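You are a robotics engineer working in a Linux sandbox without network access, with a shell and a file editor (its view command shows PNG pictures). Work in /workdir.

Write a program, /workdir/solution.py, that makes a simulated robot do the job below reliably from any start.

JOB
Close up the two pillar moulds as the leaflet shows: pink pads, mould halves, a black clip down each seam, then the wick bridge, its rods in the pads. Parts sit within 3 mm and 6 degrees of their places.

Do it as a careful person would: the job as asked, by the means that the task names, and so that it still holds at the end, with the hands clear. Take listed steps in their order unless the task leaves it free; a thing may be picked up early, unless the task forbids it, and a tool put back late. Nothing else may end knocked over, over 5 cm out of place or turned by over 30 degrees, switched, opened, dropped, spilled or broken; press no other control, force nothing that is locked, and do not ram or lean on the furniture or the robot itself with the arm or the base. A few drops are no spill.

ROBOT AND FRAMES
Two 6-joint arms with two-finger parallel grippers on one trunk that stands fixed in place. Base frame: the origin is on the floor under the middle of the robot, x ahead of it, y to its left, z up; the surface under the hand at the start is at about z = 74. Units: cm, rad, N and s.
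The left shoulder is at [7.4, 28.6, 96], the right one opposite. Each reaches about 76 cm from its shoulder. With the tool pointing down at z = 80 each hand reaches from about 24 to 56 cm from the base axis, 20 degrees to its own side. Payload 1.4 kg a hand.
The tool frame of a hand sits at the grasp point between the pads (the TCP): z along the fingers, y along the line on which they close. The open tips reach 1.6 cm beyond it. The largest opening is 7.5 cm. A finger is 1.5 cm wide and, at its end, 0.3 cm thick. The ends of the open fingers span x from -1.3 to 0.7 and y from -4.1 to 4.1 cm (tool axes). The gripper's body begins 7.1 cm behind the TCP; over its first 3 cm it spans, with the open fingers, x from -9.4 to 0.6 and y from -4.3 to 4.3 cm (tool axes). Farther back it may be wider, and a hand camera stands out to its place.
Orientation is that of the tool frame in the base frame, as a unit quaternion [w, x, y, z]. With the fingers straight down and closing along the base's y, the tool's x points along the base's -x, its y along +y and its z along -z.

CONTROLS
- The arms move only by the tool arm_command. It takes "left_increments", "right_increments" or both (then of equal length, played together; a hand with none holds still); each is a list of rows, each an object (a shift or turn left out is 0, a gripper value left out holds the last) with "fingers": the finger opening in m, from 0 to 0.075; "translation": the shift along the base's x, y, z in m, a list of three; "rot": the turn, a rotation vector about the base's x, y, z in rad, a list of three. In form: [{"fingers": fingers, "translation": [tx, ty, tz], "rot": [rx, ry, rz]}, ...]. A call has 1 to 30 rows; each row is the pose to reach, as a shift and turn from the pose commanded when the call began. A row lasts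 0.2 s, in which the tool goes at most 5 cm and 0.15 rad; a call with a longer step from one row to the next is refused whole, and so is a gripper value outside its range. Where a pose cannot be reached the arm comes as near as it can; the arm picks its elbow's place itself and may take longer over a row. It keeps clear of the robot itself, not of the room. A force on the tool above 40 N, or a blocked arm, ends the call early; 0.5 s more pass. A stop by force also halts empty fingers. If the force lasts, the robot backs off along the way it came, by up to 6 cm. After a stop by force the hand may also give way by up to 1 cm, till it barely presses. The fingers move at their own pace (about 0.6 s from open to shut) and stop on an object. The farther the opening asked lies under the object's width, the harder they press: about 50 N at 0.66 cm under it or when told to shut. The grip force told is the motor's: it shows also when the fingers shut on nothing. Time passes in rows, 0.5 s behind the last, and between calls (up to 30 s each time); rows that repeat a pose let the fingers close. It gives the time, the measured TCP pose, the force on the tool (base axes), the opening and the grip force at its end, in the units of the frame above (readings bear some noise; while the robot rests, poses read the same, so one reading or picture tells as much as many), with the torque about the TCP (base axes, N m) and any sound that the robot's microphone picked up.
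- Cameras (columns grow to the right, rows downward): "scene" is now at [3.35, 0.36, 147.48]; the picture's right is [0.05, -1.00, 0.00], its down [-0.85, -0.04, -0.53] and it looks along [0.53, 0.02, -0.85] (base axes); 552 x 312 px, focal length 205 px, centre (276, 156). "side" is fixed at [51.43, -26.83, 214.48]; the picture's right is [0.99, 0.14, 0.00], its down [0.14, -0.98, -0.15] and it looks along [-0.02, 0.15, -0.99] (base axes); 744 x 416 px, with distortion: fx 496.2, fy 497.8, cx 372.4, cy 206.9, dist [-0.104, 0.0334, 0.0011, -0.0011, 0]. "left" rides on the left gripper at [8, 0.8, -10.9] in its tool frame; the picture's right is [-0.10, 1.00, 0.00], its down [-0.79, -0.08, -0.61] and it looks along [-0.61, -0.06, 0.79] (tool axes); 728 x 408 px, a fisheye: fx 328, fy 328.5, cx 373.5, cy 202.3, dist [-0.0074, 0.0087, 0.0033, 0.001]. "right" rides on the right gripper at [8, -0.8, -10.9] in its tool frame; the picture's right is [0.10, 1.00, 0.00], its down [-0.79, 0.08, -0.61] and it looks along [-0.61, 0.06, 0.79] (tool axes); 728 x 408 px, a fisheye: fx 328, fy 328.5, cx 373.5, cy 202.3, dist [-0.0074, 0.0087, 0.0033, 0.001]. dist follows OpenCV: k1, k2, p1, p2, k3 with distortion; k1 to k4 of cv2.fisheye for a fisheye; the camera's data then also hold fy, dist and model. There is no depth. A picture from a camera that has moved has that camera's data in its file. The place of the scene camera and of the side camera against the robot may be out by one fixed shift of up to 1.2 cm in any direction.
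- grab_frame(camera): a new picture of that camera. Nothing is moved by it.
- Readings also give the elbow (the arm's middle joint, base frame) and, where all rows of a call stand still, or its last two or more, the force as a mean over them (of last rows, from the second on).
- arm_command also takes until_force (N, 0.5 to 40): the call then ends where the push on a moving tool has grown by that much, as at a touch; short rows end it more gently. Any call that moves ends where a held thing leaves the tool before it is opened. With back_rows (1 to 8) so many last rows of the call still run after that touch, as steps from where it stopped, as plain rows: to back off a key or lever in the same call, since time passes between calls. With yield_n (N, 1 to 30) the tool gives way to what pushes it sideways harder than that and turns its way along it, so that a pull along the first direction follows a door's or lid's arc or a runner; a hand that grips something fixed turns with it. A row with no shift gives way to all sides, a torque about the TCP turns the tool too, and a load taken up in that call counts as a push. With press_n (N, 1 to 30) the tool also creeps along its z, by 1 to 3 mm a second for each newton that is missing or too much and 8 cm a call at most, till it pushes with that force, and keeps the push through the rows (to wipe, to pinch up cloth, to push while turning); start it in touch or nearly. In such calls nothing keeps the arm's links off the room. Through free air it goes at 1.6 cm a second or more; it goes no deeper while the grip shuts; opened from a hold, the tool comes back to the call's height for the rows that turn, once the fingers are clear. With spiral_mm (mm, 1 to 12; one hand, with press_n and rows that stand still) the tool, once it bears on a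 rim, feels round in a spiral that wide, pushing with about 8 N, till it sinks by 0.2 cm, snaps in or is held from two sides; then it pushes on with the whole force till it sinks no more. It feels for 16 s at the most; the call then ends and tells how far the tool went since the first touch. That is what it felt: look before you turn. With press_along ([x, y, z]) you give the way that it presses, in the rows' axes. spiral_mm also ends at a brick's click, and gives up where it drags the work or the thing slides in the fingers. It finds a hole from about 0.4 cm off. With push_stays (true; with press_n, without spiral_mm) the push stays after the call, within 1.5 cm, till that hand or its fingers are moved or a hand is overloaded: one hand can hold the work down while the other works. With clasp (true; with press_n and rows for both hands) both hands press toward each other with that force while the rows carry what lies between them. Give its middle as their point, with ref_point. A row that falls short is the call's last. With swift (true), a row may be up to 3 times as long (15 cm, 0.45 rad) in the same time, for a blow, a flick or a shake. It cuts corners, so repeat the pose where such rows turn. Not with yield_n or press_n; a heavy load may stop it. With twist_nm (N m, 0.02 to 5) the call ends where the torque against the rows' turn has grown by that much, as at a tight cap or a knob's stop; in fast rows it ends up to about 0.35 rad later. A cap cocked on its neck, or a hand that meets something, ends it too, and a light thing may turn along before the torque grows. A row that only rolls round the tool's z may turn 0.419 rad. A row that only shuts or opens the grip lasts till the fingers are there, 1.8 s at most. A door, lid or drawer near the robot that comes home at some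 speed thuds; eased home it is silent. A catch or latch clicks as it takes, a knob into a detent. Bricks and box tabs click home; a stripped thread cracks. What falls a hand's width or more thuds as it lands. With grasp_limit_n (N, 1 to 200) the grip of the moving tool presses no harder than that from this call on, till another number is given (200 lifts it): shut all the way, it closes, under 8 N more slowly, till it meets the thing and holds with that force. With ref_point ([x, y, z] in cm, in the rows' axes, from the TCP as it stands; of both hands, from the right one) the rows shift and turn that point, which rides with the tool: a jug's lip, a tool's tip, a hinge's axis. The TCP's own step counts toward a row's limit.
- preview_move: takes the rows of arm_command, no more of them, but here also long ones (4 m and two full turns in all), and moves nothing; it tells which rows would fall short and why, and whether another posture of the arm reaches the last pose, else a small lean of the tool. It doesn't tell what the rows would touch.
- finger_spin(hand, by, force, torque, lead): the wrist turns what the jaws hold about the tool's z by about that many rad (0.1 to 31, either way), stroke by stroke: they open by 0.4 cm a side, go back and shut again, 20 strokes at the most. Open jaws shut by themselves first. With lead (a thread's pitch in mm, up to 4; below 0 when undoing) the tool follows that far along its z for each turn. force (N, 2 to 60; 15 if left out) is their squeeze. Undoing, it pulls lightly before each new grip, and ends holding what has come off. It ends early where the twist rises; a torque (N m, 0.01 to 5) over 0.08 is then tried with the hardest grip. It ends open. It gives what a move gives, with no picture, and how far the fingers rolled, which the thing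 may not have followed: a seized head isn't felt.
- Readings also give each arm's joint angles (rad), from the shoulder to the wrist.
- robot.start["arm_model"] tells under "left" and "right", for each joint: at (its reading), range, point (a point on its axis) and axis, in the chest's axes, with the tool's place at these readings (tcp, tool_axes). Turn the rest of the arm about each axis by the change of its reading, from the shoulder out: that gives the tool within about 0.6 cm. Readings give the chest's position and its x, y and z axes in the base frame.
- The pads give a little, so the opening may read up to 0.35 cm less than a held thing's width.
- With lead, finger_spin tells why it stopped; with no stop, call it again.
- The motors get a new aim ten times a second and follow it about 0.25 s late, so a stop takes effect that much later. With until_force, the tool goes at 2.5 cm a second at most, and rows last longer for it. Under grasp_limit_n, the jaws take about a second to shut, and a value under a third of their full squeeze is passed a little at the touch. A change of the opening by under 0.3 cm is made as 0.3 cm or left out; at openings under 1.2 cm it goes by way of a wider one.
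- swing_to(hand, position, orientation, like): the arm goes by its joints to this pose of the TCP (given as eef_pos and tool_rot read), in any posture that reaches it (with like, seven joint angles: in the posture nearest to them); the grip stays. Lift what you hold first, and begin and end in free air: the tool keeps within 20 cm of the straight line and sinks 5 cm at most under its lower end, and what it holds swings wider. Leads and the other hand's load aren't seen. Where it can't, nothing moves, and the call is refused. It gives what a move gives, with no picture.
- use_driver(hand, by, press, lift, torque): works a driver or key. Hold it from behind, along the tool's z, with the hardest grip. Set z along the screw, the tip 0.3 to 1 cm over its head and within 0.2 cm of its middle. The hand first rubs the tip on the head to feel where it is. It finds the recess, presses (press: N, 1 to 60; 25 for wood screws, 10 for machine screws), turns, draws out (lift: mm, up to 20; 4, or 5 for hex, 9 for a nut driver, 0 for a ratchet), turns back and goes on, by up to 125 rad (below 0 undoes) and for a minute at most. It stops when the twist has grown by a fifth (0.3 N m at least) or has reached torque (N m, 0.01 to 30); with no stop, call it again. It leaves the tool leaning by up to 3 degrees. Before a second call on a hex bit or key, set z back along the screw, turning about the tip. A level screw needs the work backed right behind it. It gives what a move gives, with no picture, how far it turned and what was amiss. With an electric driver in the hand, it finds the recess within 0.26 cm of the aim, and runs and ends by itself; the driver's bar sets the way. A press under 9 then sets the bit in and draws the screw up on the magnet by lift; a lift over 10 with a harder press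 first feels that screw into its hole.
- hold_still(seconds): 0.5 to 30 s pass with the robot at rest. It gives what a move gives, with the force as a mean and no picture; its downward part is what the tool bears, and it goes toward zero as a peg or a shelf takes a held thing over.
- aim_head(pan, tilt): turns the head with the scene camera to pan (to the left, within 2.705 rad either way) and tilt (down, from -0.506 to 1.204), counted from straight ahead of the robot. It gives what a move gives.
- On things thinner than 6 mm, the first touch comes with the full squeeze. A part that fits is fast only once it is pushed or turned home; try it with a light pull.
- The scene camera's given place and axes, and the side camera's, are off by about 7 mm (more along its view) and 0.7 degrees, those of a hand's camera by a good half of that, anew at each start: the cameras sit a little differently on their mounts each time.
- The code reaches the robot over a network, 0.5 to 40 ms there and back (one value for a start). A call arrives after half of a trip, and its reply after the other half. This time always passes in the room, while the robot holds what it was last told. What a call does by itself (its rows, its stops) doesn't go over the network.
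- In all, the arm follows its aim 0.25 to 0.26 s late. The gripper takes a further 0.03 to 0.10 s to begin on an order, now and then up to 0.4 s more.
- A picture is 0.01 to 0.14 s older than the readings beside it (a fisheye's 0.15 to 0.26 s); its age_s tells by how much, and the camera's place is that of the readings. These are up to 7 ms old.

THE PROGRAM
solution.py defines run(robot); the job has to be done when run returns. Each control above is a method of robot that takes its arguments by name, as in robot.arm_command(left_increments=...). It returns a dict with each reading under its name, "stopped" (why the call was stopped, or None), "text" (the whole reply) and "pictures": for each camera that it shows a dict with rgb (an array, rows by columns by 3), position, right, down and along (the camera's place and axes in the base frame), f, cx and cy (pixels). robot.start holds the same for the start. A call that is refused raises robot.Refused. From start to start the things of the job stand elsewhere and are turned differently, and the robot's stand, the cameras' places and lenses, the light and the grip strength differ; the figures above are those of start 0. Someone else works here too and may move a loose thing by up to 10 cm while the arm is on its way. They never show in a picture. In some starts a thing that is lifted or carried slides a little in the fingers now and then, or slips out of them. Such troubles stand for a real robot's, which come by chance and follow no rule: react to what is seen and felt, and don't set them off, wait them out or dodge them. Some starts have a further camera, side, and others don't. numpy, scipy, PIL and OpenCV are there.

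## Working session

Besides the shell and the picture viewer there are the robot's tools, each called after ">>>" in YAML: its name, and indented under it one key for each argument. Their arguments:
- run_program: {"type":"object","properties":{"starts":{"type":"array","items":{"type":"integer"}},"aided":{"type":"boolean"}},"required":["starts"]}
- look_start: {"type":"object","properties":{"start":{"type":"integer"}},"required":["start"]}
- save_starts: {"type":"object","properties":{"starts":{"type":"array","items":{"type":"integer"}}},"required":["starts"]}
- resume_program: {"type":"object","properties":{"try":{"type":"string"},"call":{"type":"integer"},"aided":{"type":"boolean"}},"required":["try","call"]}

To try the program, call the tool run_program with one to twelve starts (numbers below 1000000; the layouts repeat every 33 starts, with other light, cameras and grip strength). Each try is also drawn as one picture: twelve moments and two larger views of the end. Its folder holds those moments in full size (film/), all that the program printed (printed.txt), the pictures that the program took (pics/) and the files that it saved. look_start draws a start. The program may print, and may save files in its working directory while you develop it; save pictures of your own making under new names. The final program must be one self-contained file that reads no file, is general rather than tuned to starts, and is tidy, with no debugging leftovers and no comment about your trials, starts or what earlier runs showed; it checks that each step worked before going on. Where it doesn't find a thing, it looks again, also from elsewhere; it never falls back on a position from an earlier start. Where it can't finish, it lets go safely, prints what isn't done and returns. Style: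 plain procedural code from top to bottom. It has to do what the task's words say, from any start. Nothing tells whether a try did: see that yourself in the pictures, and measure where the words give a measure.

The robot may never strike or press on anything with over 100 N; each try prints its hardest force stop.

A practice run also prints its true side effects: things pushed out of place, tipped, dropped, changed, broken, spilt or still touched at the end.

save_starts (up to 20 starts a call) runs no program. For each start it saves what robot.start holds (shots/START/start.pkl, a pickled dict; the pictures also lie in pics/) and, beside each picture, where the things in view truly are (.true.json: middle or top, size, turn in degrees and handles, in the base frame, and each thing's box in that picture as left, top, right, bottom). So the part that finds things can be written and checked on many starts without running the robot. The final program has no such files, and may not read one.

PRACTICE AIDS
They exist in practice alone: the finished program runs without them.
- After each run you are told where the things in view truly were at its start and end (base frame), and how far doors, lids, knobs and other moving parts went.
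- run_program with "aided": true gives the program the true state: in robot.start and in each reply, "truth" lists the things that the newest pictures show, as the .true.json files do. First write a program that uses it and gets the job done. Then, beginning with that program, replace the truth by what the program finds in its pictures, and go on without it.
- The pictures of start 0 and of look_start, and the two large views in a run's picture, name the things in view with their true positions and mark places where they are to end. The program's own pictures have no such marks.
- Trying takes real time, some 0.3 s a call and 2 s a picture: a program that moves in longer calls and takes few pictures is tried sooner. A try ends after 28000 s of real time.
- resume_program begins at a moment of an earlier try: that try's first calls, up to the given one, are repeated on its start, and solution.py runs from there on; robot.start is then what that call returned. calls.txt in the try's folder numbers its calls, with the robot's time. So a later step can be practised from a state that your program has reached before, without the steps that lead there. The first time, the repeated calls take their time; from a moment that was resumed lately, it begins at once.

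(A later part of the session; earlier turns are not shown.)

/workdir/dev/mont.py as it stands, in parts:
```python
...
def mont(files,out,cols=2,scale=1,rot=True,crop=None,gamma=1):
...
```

View /workdir/v/a.png

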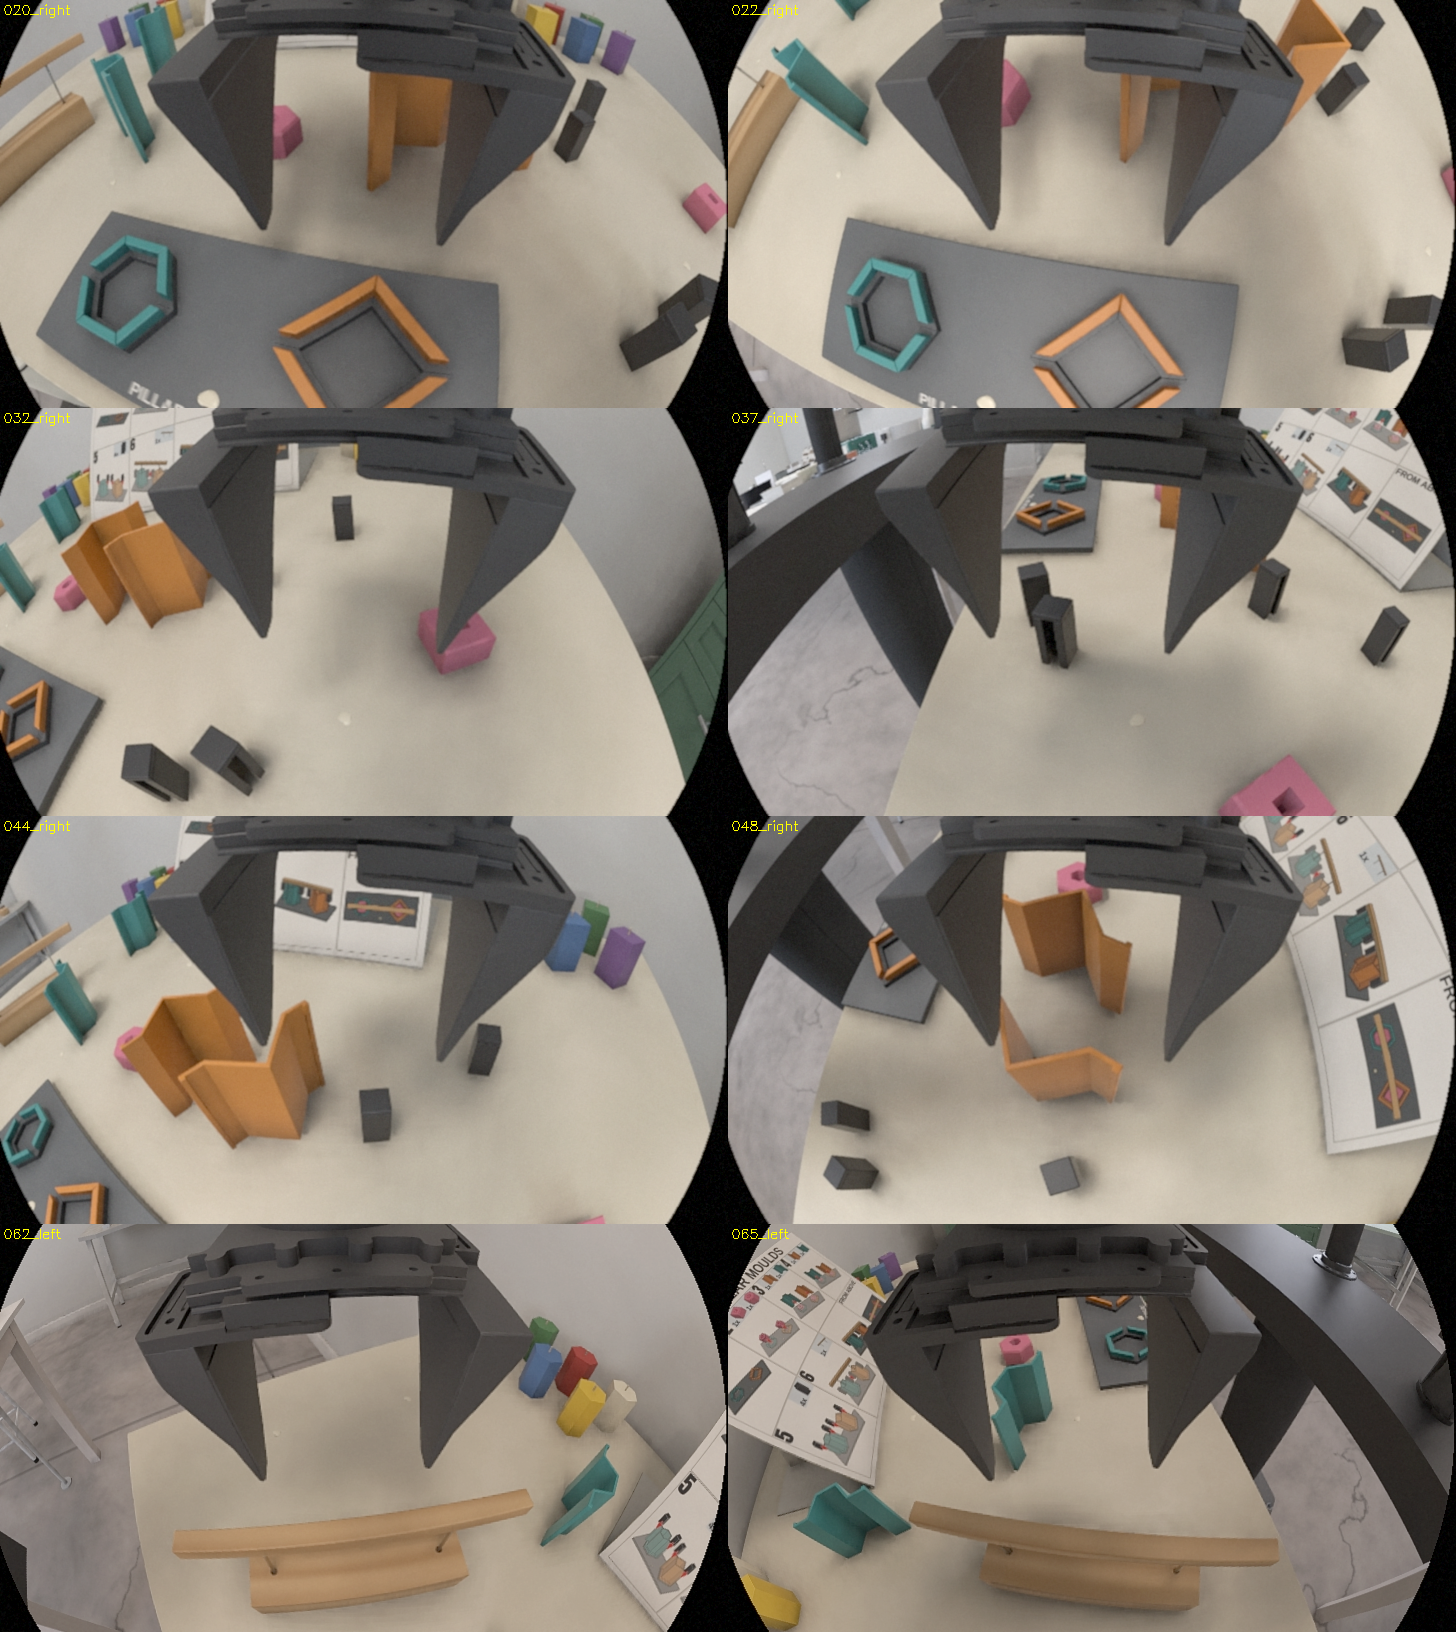

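```bash
cd /workdir; cat > dev/x_base.py <<'E'
import pickle, time
import numpy as np
from scipy.spatial.transform import Rotation as Rot
def qmat(q): return Rot.from_quat([q[1],q[2],q[3],q[0]]).as_matrix()
DOWN=np.diag([-1.,1,-1])
def Rz(a): c,s=np.cos(a),np.sin(a); return np.array([[c,-s,0],[s,c,0],[0,0,1.]])
def Ry(a): c,s=np.cos(a),np.sin(a); return np.array([[c,0,s],[0,1.,0],[-s,0,c]])
def Rx(a): c,s=np.cos(a),np.sin(a); return np.array([[1.,0,0],[0,c,-s],[0,s,c]])
SIDE={'left':1,'right':-1}
LO=np.array([-2.5,-1.536,0.035,-1.536,-1.536,-2.059]); HI=np.array([2.5,2.059,3.054,1.536,1.536,2.059])
L1,L2,B2,L3,L4,OX=26.4,np.hypot(24.5,6),np.arctan2(6,24.5),7.4,16.63,4.4
def fk(h,q):
    a=q[1]; b=q[1]+q[2]-B2; c=q[1]+q[2]+q[3]
    r=2+L1*np.sin(a)+L2*np.sin(b)+L3*np.sin(c); z=96+L1*np.cos(a)+L2*np.cos(b)+L3*np.cos(c)
    R=Rz(q[0])@Ry(c)@Rx(q[4])@Rz(q[5])
    return np.array([6+r*np.cos(q[0]),30*SIDE[h]+r*np.sin(q[0]),z])+R@[OX,0,L4],R
def ik(h,p,R):
    W=np.array(p)-R@[OX,0,L4]-[6,30*SIDE[h],96]
    q0=np.arctan2(W[1],W[0]); M=Rz(-q0)@R
    c=np.arctan2(M[0,2],M[2,2])%(2*np.pi); q4=-np.arcsin(M[1,2]); q5=np.arctan2(M[1,0],M[1,1])
    r=np.hypot(W[0],W[1])-2-L3*np.sin(c); z=W[2]-L3*np.cos(c)
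    ce=(r*r+z*z-L1*L1-L2*L2)/(2*L1*L2)
    if abs(ce)>0.995: return None
    e=np.arccos(ce); q1=np.arctan2(r,z)-np.arctan2(L2*np.sin(e),L1+L2*np.cos(e)); q2=e+B2
    q=np.array([q0,q1,q2,c-q1-q2,q4,q5])
    if (q<LO+0.02).any() or (q>HI-0.02).any(): return None
    return q
def joints(h,r):
    j=r[h+'_joint angles']; s=-SIDE[h]
    return np.array([s*j[0],j[1],j[3],j[4],s*(j[5]-np.pi/2),s*j[6]])
S={}
LOG=[];MOV=[]
def init(robot):
    S['robot']=robot; S['r']=robot.start
    S['cmd']={h:pose(h) for h in('left','right')}
def pose(h):
    r=S['r']; return np.array(r[h+'_eef_pos'],float),qmat(r[h+'_tool_rot'])
def note(r):
    if 'left_eef_pos' in r: S['r']=r
    return r
def play(h,poses,f=None,quiet=False,**kw):
    while poses:
        ch,poses=poses[:30],poses[30:]
        p0,R0=S['cmd'][h]; rows=[]
        for p,R in ch:
            row={'translation':list(map(float,(p-p0)/100)),'rot':list(map(float,Rot.from_matrix(R@R0.T).as_rotvec()))}
            if f is not None: row['fingers']=f/100
            rows.append(row)
        r=note(S['robot'].arm_command(**{h+'_increments':rows},**kw))
        S['cmd'][h]=(p,R)
        pm,Rm=pose(h)
        MOV.append(dict(h=h,cmd=(p,R),read={k:v for k,v in r.items() if k not in('pictures','truth')}))
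        if not quiet: print(f"t={r['clock']:.1f}",h,'to',np.round(p,1),'err',np.round(pm-p,2),np.round(np.degrees(Rot.from_matrix(Rm@R.T).as_rotvec()),1),'F',r[h+'_wrist_force'],'w',r[h+'_gripper_width'],r[h+'_grip_force'],r['stopped'],r['text'].split('clock:')[0],r['text'].split('head pan')[-1].split('\n')[1:])
        if r['stopped']: S['cmd'][h]=(pm,Rm); return r
    return r
def move(h,p,R=None,f=None,v=3.0,w=0.12,hold=0,**kw):
    p0,R0=S['cmd'][h]
    if R is None: R=R0
    if ik(h,p,R) is None: print('UNREACHABLE',h,p); return None
    d=np.array(p,float)-p0; rv=Rot.from_matrix(R@R0.T).as_rotvec()
    n=int(max(1,np.ceil(np.linalg.norm(d)/v),np.ceil(np.linalg.norm(rv)/w)))
    return play(h,[(p0+d*min(1,i/n),Rot.from_rotvec(rv*min(1,i/n)).as_matrix()@R0) for i in range(1,n+1+hold)],f,**kw)
def jmove(h,p,R,f=None,hold=1,**kw):
    q0=ik(h,*S['cmd'][h]); q1=ik(h,p,R)
    if q0 is None: q0=joints(h,S['r'])
    if q1 is None: print('UNREACHABLE',h,p); return None
    n=1
    while True:
        P=[fk(h,q0+(q1-q0)*i/n) for i in range(n+1)]
        if all(np.linalg.norm(a[0]-b[0])<4 and Rot.from_matrix(a[1]@b[1].T).magnitude()<0.14 for a,b in zip(P,P[1:])): break
        n+=1
    return play(h,P[1:]+[P[-1]]*hold,f,**kw)
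def snap(c,tag=''):
    r=S['robot'].grab_frame(camera=c); note(r)
    LOG.append(dict(tag=tag,cam=c,pic=r['pictures'][c],cmd=dict(S['cmd']),read={k:v for k,v in S['r'].items() if k not in('pictures','text','truth')},truth=r.get('truth')))
    return r
def dump():
    pickle.dump(LOG,open('log.pkl','wb')); pickle.dump(MOV,open('mov.pkl','wb'))
def cam_at(h,target,intool,yaw,pitch,roll=0):
    R=Rz(yaw)@Ry(-pitch)@DOWN@Rz(roll)
    return np.array(target)-R@np.array(intool,float),R
E
cat > dev/t.py <<'E'
exec(open('dev/x_base.py').read())
L=pickle.load(open('runs/004_start0/log.pkl','rb'))
for e in L[::3]:
    for h in SIDE:
        r=e['read']; q=joints(h,r); p,R=fk(h,q)
        q2=ik(h,r[h+'_eef_pos'],qmat(r[h+'_tool_rot']))
        print(h,np.round(R.T@(p-r[h+'_eef_pos']),2),np.round(np.degrees(Rot.from_matrix(R.T@qmat(r[h+'_tool_rot'])).as_rotvec()),2),None if q2 is None else np.round(q2-q,3))
E
python3 dev/t.py; python3 - <<'E'
import sys; sys.path.insert(0,'/workdir/dev')
from mont import mont
import pickle
mont([pickle.load(open(f'/workdir/shots/{s}/start.pkl','rb'))['pictures']['right']['rgb'][:,:,::-1].copy() for s in range(1,21)],'/workdir/v/a.png',cols=4,scale=0.55)
E
```

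```text
left [ 0.04  0.01 -0.01] [ 0.08 -0.01  0.06] [ 0.001  0.     0.    -0.002  0.001  0.002]
right [-0.05 -0.01  0.01] [-0.06  0.03  0.  ] [ 0.    -0.001  0.001  0.    -0.001  0.   ]
left [-0.01  0.02 -0.01] [0.01 0.09 0.  ] [-0.001  0.001 -0.     0.001  0.    -0.001]
right [-0.05 -0.02 -0.01] [ 0.07  0.02 -0.04] [ 0.001  0.     0.001 -0.001  0.002 -0.   ]
left [0.   0.02 0.04] [ 0.01 -0.14  0.11] [-0.001 -0.002  0.    -0.     0.     0.001]
right [-0.03 -0.03 -0.07] [ 0.07  0.11 -0.03] [ 0.001  0.006 -0.008  0.005  0.001  0.   ]
left [0.01 0.01 0.04] [ 0.01 -0.14 -0.  ] [-0.    -0.002 -0.    -0.     0.    -0.   ]
right [-0.    0.01  0.01] [-0.02 -0.03  0.11] [-0.    -0.002  0.003 -0.002 -0.     0.002]
left [-0.03  0.01  0.01] [ 0.01 -0.02 -0.  ] [-0.    -0.001  0.001 -0.     0.    -0.   ]
right [ 0.01  0.02 -0.  ] [-0.02  0.    0.01] [-0.001  0.001 -0.001  0.001 -0.    -0.   ]
left [-0.02  0.01  0.01] [ 0.01 -0.02 -0.  ] [-0.    -0.001  0.001 -0.     0.    -0.   ]
right [0.   0.   0.04] [ 0.02 -0.02 -0.04] [ 0.    -0.001 -0.001  0.002  0.001 -0.   ]
left [-0.01  0.    0.02] [ 0.01 -0.02 -0.  ] [ 0.    -0.001 -0.     0.     0.     0.   ]
right [ 0.01  0.02 -0.01] [ 0.1  -0.12 -0.06] [-0.    -0.005  0.009 -0.007 -0.001 -0.002]
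left [-0.01  0.    0.02] [ 0.01 -0.02 -0.  ] [ 0.    -0.001 -0.     0.     0.     0.   ]
right [-0.03  0.04  0.05] [0.05 0.06 0.05] [ 0.    -0.    -0.002  0.001  0.001  0.001]
left [ 0.04 -0.03 -0.03] [ 0.02 -0.02  0.08] [-0.001  0.002 -0.002  0.     0.     0.001]
right [0.03 0.04 0.02] [ 0.02  0.12 -0.05] None
left [-0.01  0.03  0.  ] [-0.05  0.03 -0.03] None
right [0.02 0.03 0.03] [ 0.02  0.12 -0.05] None
left [-0.03 -0.01  0.03] [-0.04 -0.04 -0.07] [ 0.001 -0.002  0.001  0.    -0.    -0.   ]
right [-0.02 -0.07 -0.04] [-0.18  0.01  0.  ] None
```

View /workdir/v/a.png

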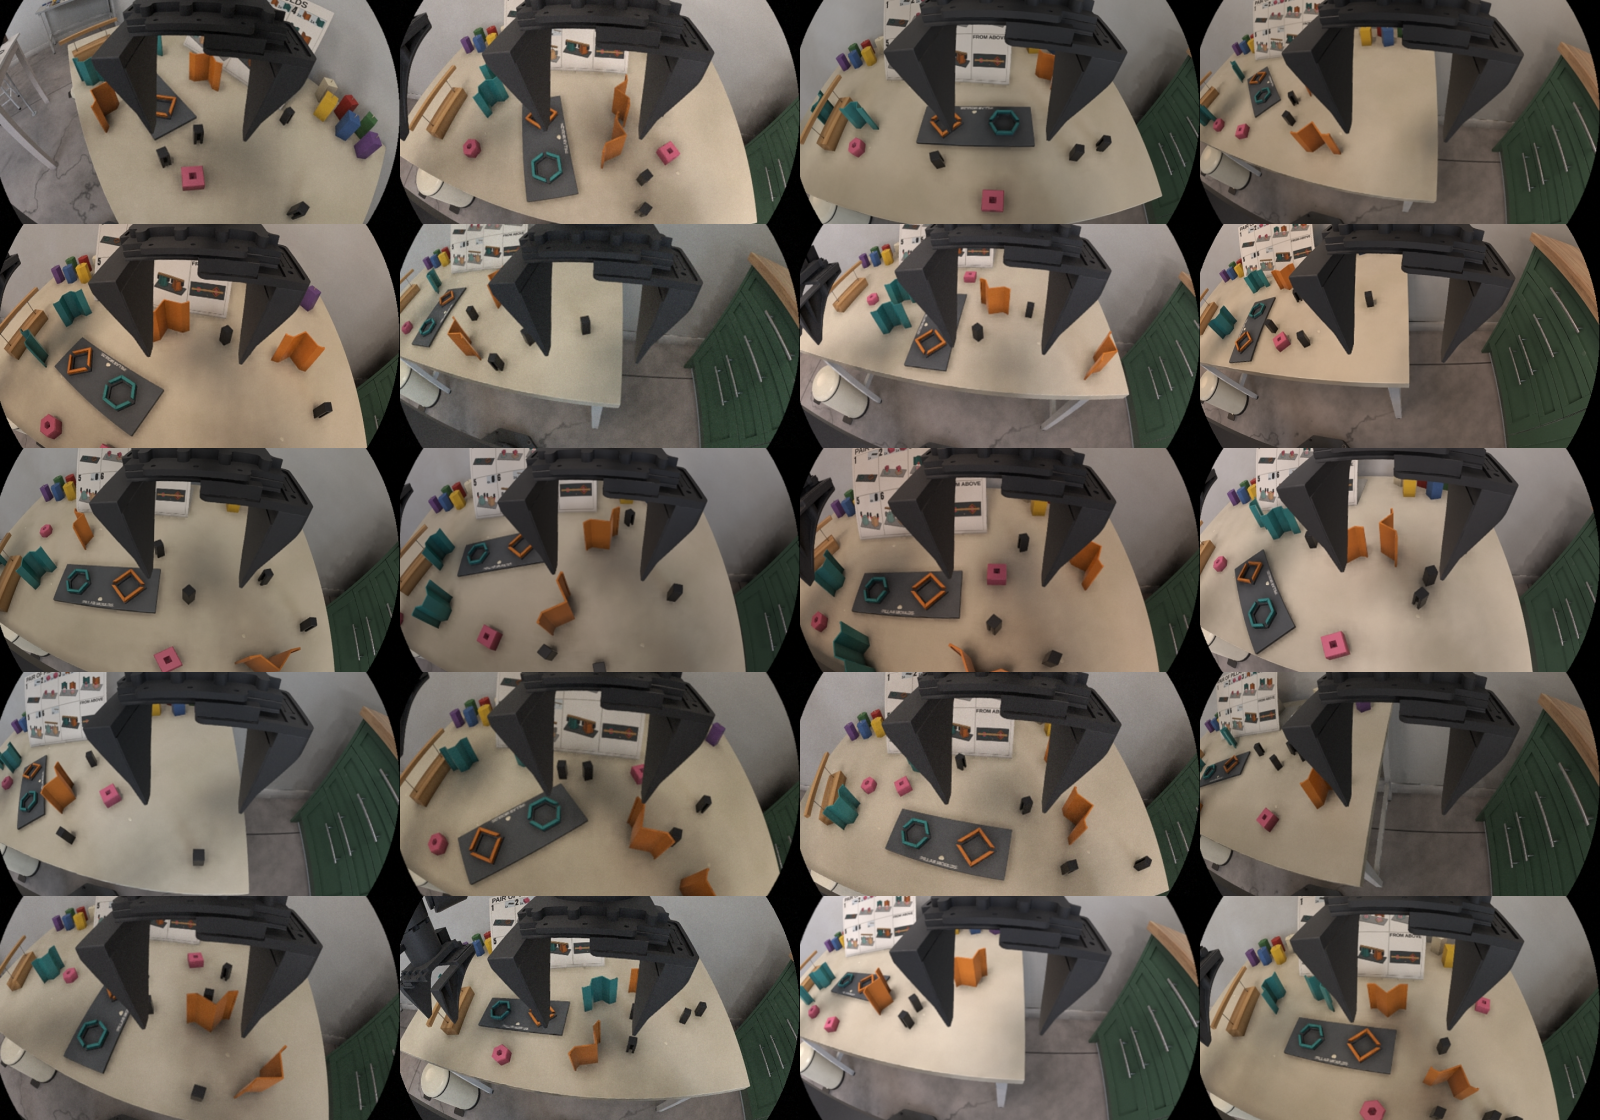

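```bash
cd /workdir; cat > dev/x1.py <<'E'
def views(h,target,lst,tag,up=92):
    for it,yaw,pitch in lst:
        p,R=cam_at(h,target,it,yaw,pitch)
        if ik(h,p,R) is None: print('skip',tag,it,yaw,pitch); continue
        if jmove(h,p,R,quiet=True,hold=2): snap(h,tag)
def lift(h,z):
    p,R=S['cmd'][h]; 
    for k in range(10):
        pp=np.array([p[0],p[1],z-k])
        if ik(h,pp,R) is not None: return move(h,pp,R,quiet=True)
def show(tag):
    # right hand holds a thing before the left camera
    P=np.array([38,0,101.])
    for pitch,yaw,roll,dz in [(1.5,1.35,0,3),(1.5,1.35,1.57,3),(1.5,1.35,-1.57,3),(1.0,0.9,1.2,2),(1.0,0.9,-1.2,2),(1.0,0.9,0,2)]:
        p,R=cam_at('right',P,[0,0,dz],yaw,pitch,roll)
        if jmove('right',p,R,quiet=True,hold=2) is None: continue
        p,R=cam_at('left',P,[5,0,1],-1.2,1.2)
        jmove('left',p,R,quiet=True,hold=2); snap('left',tag)
        p,R=cam_at('left',P,[5,0,12],-1.2,1.2)
        jmove('left',p,R,quiet=True,hold=2)
        if tag=='clipheld': snap('left','gripper')
def run(robot):
    init(robot)
    try:
        jmove('right',[30,-40,96],Rz(-0.3)@DOWN)
        a=np.radians(-94); ux=np.array([np.cos(a),np.sin(a),0]); B=np.array([34.8,-3.9,75.5])
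        views('left',B,[([3,0,9],0,0),([3,0,9],-1.6,0)],'base')
        views('left',B-6.5*ux,[([4,0,3.5],-1.6,0),([4,0,3.5],-2.6,0),([4,0,3.5],-0.8,0),([4,0,1],-1.6,0.6),([4,0,-0.5],-1.6,0.9)],'hexsock')
        views('left',B+6.5*ux,[([4,0,-0.5],-1.6,0.9),([4,0,1],-1.6,0.6),([4,0,3.5],-1.6,0),([4,0,3.5],-2.6,0)],'sqsock')
        lift('left',92)
        views('left',[51,13.5,83],[([5,0,3],-0.4,0),([7,0,2.5],-0.4,0),([7,0,2.5],-2.1,0),([4,0,2.5],-2.1,0),([4,0,2.5],1.0,0),([3,0,2],-0.57,0.4),([0,0,4],-0.57,0.7)],'hexhalf')
        views('left',[50.9,-11.7,83],[([6,0,2],-0.7,0.5),([0,0,4],-0.7,0.8)],'sqhalf')
        lift('left',95)
        views('left',[47.2,30.7,84.9],[([4,0,6],0,0),([4,0,5],1.22,0),([0,0,4],1.22,0.4),([-2,0,6],1.22,0.8),([4,0,6],0,0),([0,0,4],-1.92,0.3),([4,0,6],0,0)],'bridge')
        jmove('left',*cam_at('left',[38,0,101],[5,0,12],-1.2,1.2))
        views('right',[51.3,-21,83],[([7,0,2.5],0.2,0),([7,0,2.5],1.15,0),([2,0,3],1.15,0.5),([5,0,3],-1.6,0)],'sqhalf')
        R=Rz(np.radians(72))@DOWN
        jmove('right',[37.1,-31.6,85],R,f=4.5);snap('right','clip')
        move('right',[37.1,-31.6,78.3],R,hold=2);snap('right','clip')
        move('right',[37.1,-31.6,78.3],R,f=0,hold=2);snap('right','clip')
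        move('right',[37.1,-31.6,92],R);snap('right','clip')
        show('clipheld')
        jmove('right',[37.1,-38,92],R); move('right',[37.1,-38,78.3],R,hold=2); move('right',[37.1,-38,78.3],R,f=4.5,hold=2); move('right',[37.1,-38,86],R)
        R=Rz(np.radians(24))@DOWN
        jmove('right',[48,-43.8,84],R,f=7.5);snap('right','pad')
        move('right',[48,-43.8,76.6],R,hold=2);snap('right','pad')
        move('right',[48,-43.8,76.6],R,f=0,hold=2);snap('right','pad')
        move('right',[48,-43.8,88],R);snap('right','pad')
        show('padheld')
    finally:
        dump()
E
cat dev/x_base.py dev/x1.py > solution.py
```

```text
(no output)
```

>>> run_program:
  starts: [0]
  aided: true

```text
start 0: the program ran to its end; ended at 181 s after 122 calls; force stops 0; side effects: pm square pad is still touched; picture: runs/005_start0/film.png
truly, at the start (base frame, cm): pillar mould base middle [34.8, -3.9, 75.2], turned -94.0 degrees; six-sided floor pad middle [50.8, -1.4, 75.2], turned -18.0 degrees; six-sided mould half middle [51.0, 13.5, 78.5], turned -123.0 degrees; six-sided mould half middle [70.0, 23.0, 78.5], turned -162.0 degrees; square floor pad middle [48.0, -43.8, 75.2], turned -21.0 degrees; square mould half middle [50.9, -11.7, 78.5], turned -39.0 degrees; square mould half middle [51.3, -21.0, 78.5], turned 156.0 degrees; seam clip middle [35.2, -27.4, 76.2], turned 19.0 degrees; seam clip middle [37.1, -31.6, 76.2], turned 72.0 degrees; seam clip middle [53.5, -27.4, 76.2], turned 117.0 degrees; seam clip middle [62.4, -33.7, 76.2], turned 99.0 degrees; wick bridge middle [47.2, 30.7, 79.7], turned -20.0 degrees; rod block middle [47.1, 30.6, 76.0], turned -20.0 degrees
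truly, at the end (base frame, cm): pillar mould base middle [34.8, -3.9, 75.2], turned -94.0 degrees; six-sided floor pad middle [50.8, -1.4, 75.2], turned -18.0 degrees; six-sided mould half middle [51.0, 13.5, 78.5], turned -123.0 degrees; six-sided mould half middle [70.0, 23.0, 78.5], turned -162.0 degrees; square floor pad middle [37.9, -2.2, 98.7], turned -8.0 degrees; square mould half middle [50.9, -11.7, 78.5], turned -39.0 degrees; square mould half middle [51.3, -21.0, 78.5], turned 156.0 degrees; seam clip middle [35.2, -27.4, 76.2], turned 19.0 degrees; seam clip middle [37.3, -37.4, 76.2], turned 72.0 degrees; seam clip middle [53.5, -27.4, 76.2], turned 117.0 degrees; seam clip middle [62.4, -33.7, 76.2], turned 99.0 degrees; wick bridge middle [47.2, 30.7, 79.7], turned -20.0 degrees; rod block middle [47.1, 30.6, 76.0], turned -20.0 degrees
t=1.8 right to [ 30. -40.  96.] err [ 0.06 -0.03 -0.08] [-0.2  0.1 -0.1] F [2.3, -0.7, 1.0] w 7.51 0.0 None  []
skip sqsock [4, 0, 3.5] -1.6 0
skip hexhalf [5, 0, 3] -0.4 0
skip hexhalf [7, 0, 2.5] -0.4 0
skip sqhalf [6, 0, 2] -0.7 0.5
skip bridge [4, 0, 6] 0 0
skip bridge [4, 0, 6] 0 0
skip bridge [4, 0, 6] 0 0
t=60.5 left to [ 34.6   8.7 110. ] err [ 0.13  0.21 -0.05] [ 0.3 -0.2  0.3] F [0.6, 0.5, -0.5] w 7.51 0.0 None  []
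skip sqhalf [7, 0, 2.5] 0.2 0
skip sqhalf [7, 0, 2.5] 1.15 0
t=74.0 right to [ 37.1 -31.6  85. ] err [-0.03 -0.08 -0.04] [ 0.1  0.3 -0.6] F [2.1, 0.0, -0.6] w 4.49 0.1 None  []
t=75.5 right to [ 37.1 -31.6  78.3] err [ 0.16 -0.04  0.24] [ 0.1 -0.5 -0.2] F [-0.4, 0.1, 1.1] w 4.49 0.0 None  []
t=77.1 right to [ 37.1 -31.6  78.3] err [ 0.13 -0.09  0.19] [ 0.  -0.4 -0.1] F [0.7, -0.3, 1.7] w 1.84 50.0 None  []
t=78.7 right to [ 37.1 -31.6  92. ] err [-0.1  -0.12 -0.34] [-0.1  0.5  0.2] F [-1.0, 0.7, -0.8] w 1.84 50.0 None  []
t=126.0 right to [ 37.1 -38.   92. ] err [-0.05  0.16  0.06] [ 0.1 -0.1 -0.1] F [-3.6, 0.8, -0.3] w 1.84 49.6 None  []
t=127.9 right to [ 37.1 -38.   78.3] err [0.25 0.03 0.25] [-0.1 -0.3 -0.1] F [-0.8, 1.7, 0.8] w 1.84 50.4 None  []
t=129.3 right to [ 37.1 -38.   78.3] err [0.14 0.05 0.21] [-0.  -0.2 -0.1] F [-0.1, 1.0, 1.0] w 4.56 0.0 None  []
t=130.4 right to [ 37.1 -38.   86. ] err [-0.15  0.1  -0.32] [ 0.1  0.6 -0.1] F [-0.9, 0.3, -2.1] w 4.56 0.0 None  []
t=132.3 right to [ 48.  -43.8  84. ] err [0.16 0.16 0.09] [-0.2 -0.3  0.5] F [-3.9, 1.3, -0.9] w 7.51 0.1 None  []
t=133.9 right to [ 48.  -43.8  76.6] err [0.28 0.11 0.32] [-0.2 -0.3  0.3] F [0.8, 0.1, 0.6] w 7.51 0.0 None  []
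t=135.5 right to [ 48.  -43.8  76.6] err [0.13 0.13 0.24] [-0.2 -0.2  0.2] F [-0.8, 0.8, 0.6] w 3.88 49.8 None  []
t=136.9 right to [ 48.  -43.8  88. ] err [ 0.04  0.11 -0.48] [-0.   0.6  0.1] F [5.5, -2.6, -0.8] w 3.88 49.6 None  []
```

```bash
cd /workdir; d=$(ls -d runs/* | tail -1); echo $d; python3 -c "
import pickle
L=pickle.load(open('$d/log.pkl','rb'))
print([(i,e['tag']) for i,e in enumerate(L)])"
```

```text
runs/005_start0
[(0, 'base'), (1, 'base'), (2, 'hexsock'), (3, 'hexsock'), (4, 'hexsock'), (5, 'hexsock'), (6, 'hexsock'), (7, 'sqsock'), (8, 'sqsock'), (9, 'sqsock'), (10, 'hexhalf'), (11, 'hexhalf'), (12, 'hexhalf'), (13, 'hexhalf'), (14, 'hexhalf'), (15, 'sqhalf'), (16, 'bridge'), (17, 'bridge'), (18, 'bridge'), (19, 'bridge'), (20, 'sqhalf'), (21, 'sqhalf'), (22, 'clip'), (23, 'clip'), (24, 'clip'), (25, 'clip'), (26, 'clipheld'), (27, 'gripper'), (28, 'clipheld'), (29, 'gripper'), (30, 'clipheld'), (31, 'gripper'), (32, 'clipheld'), (33, 'gripper'), (34, 'clipheld'), (35, 'gripper'), (36, 'clipheld'), (37, 'gripper'), (38, 'pad'), (39, 'pad'), (40, 'pad'), (41, 'pad'), (42, 'padheld'), (43, 'padheld'), (44, 'padheld'), (45, 'padheld'), (46, 'padheld'), (47, 'padheld')]
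```

```bash
cd /workdir; cat > dev/lv.py <<'E'
import sys,pickle,argparse,cv2,glob
from mont import mont
a=argparse.ArgumentParser(); a.add_argument('run'); a.add_argument('i',type=int,nargs='+'); a.add_argument('-o',default='/workdir/v/a.png'); a.add_argument('-c',type=int,default=2); a.add_argument('-s',type=float,default=1); a.add_argument('-n',action='store_true'); a.add_argument('--crop',type=int,nargs=4); a.add_argument('-g',type=float,default=0.7)
a=a.parse_args(); L=pickle.load(open(glob.glob(f'/workdir/runs/{a.run}*/log.pkl')[0],'rb'))
mont([L[i]['pic']['rgb'][:,:,::-1].copy() for i in a.i],a.o,a.c,a.s,not a.n,a.crop,a.g)
E
python3 dev/lv.py 005 2 6 7 9 --crop 150 0 580 300 -s 2 -g 0.6;  python3 dev/lv.py 005 26 28 30 32 34 36 42 44 45 --crop 230 0 510 220 -s 2 -c 3 -g 0.55 -o v/b.png
```

```text
(no output)
```

View /workdir/v/a.png

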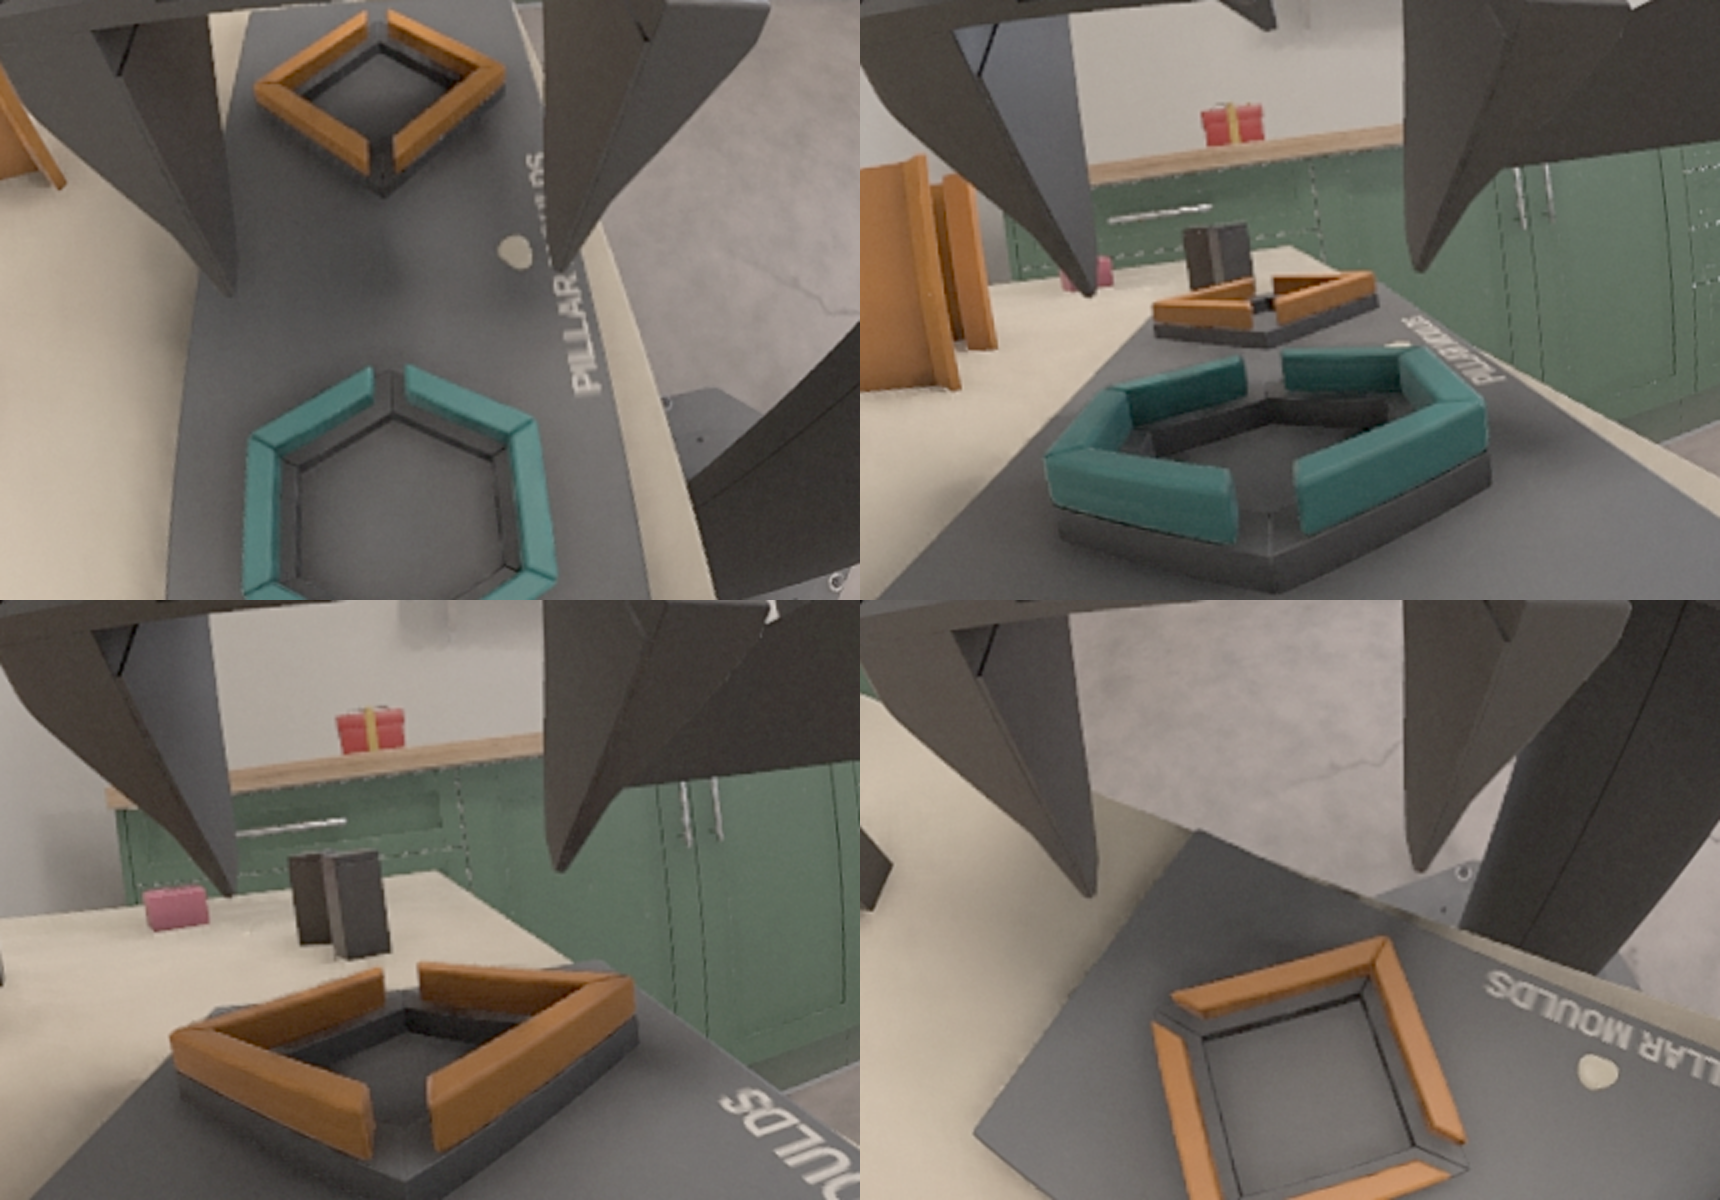

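View /workdir/v/b.png

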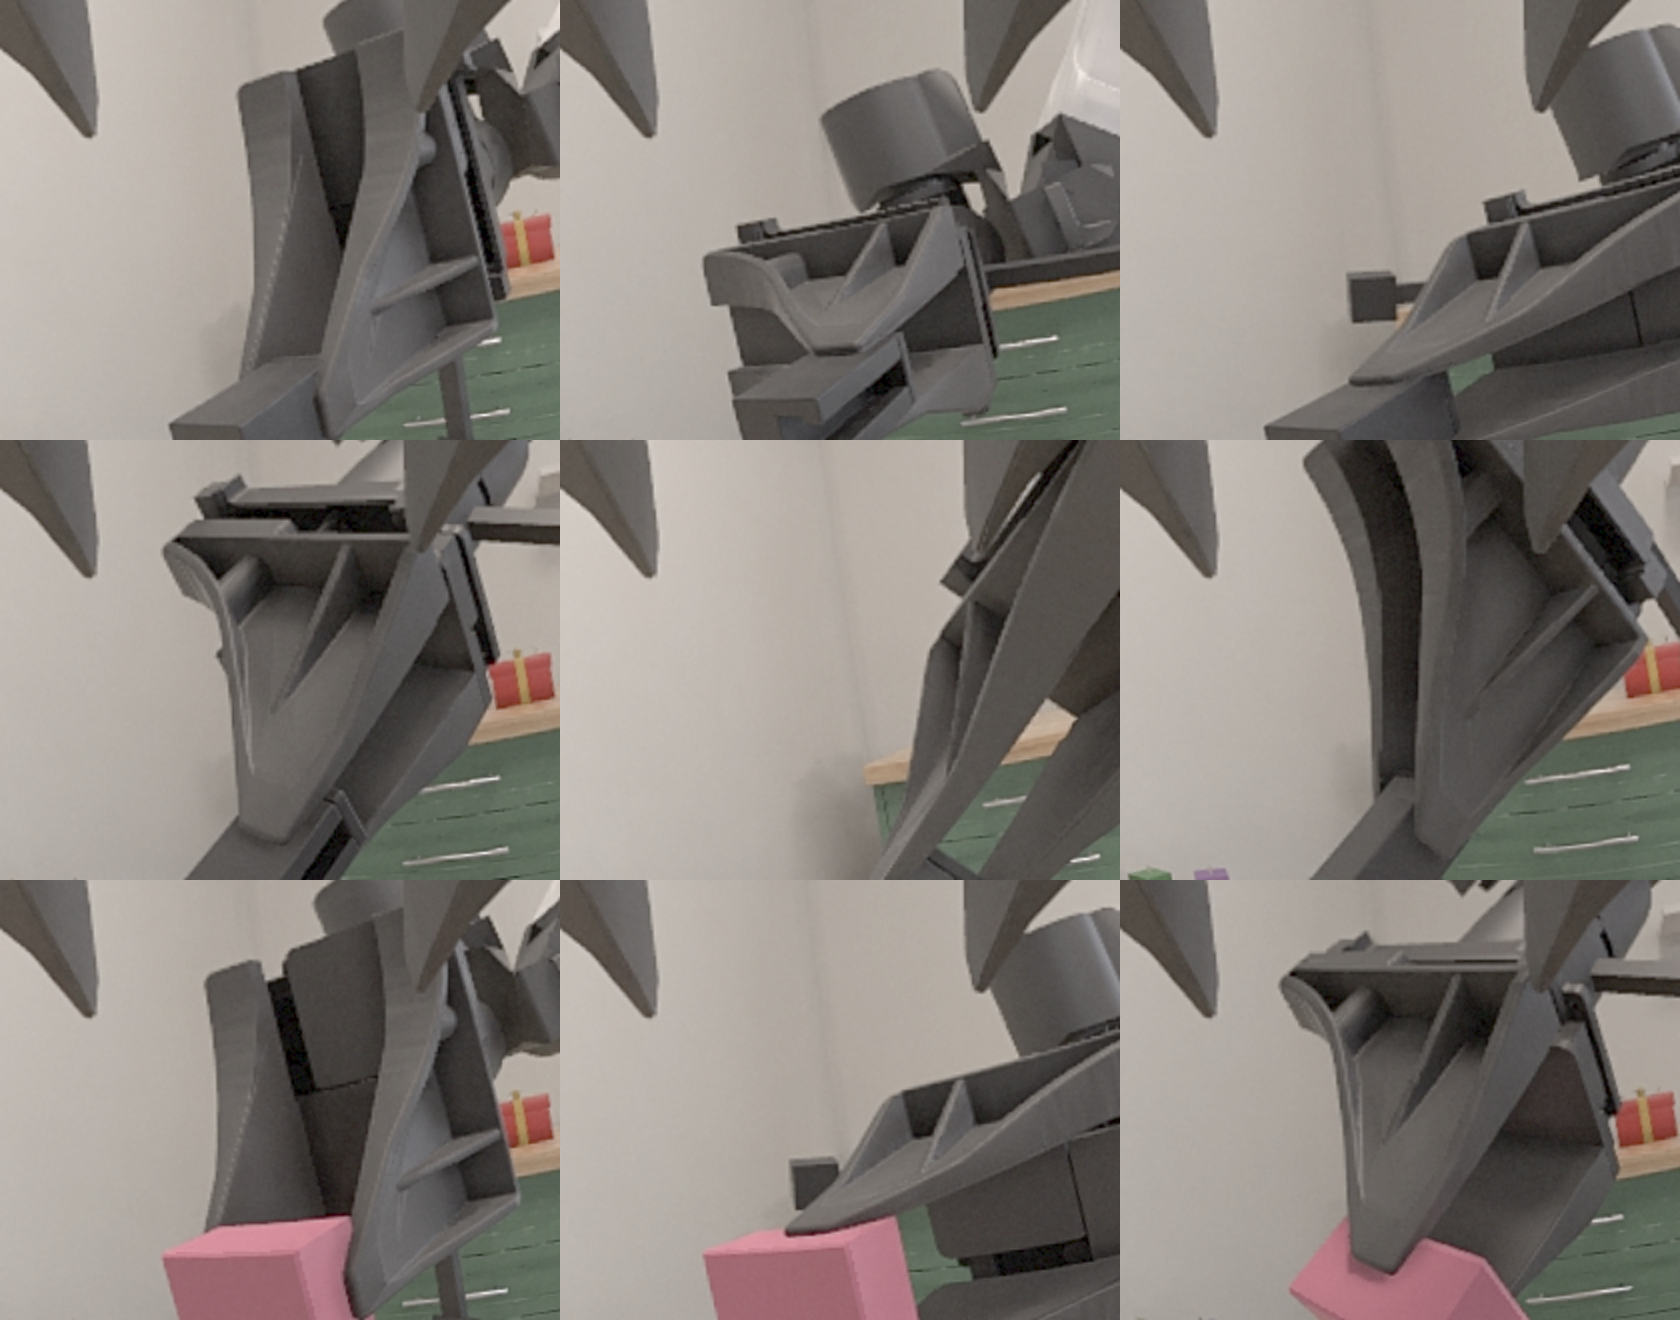

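```bash
cd /workdir; python3 dev/lv.py 005 29 31 33 --crop 320 45 440 165 -s 4.5 -c 3 -g 0.5 -o v/b.png; python3 dev/lv.py 005 10 12 13 21 17 18 24 40 --crop 130 0 600 250 -s 1.5 -g 0.65
```

```text
(no output)
```

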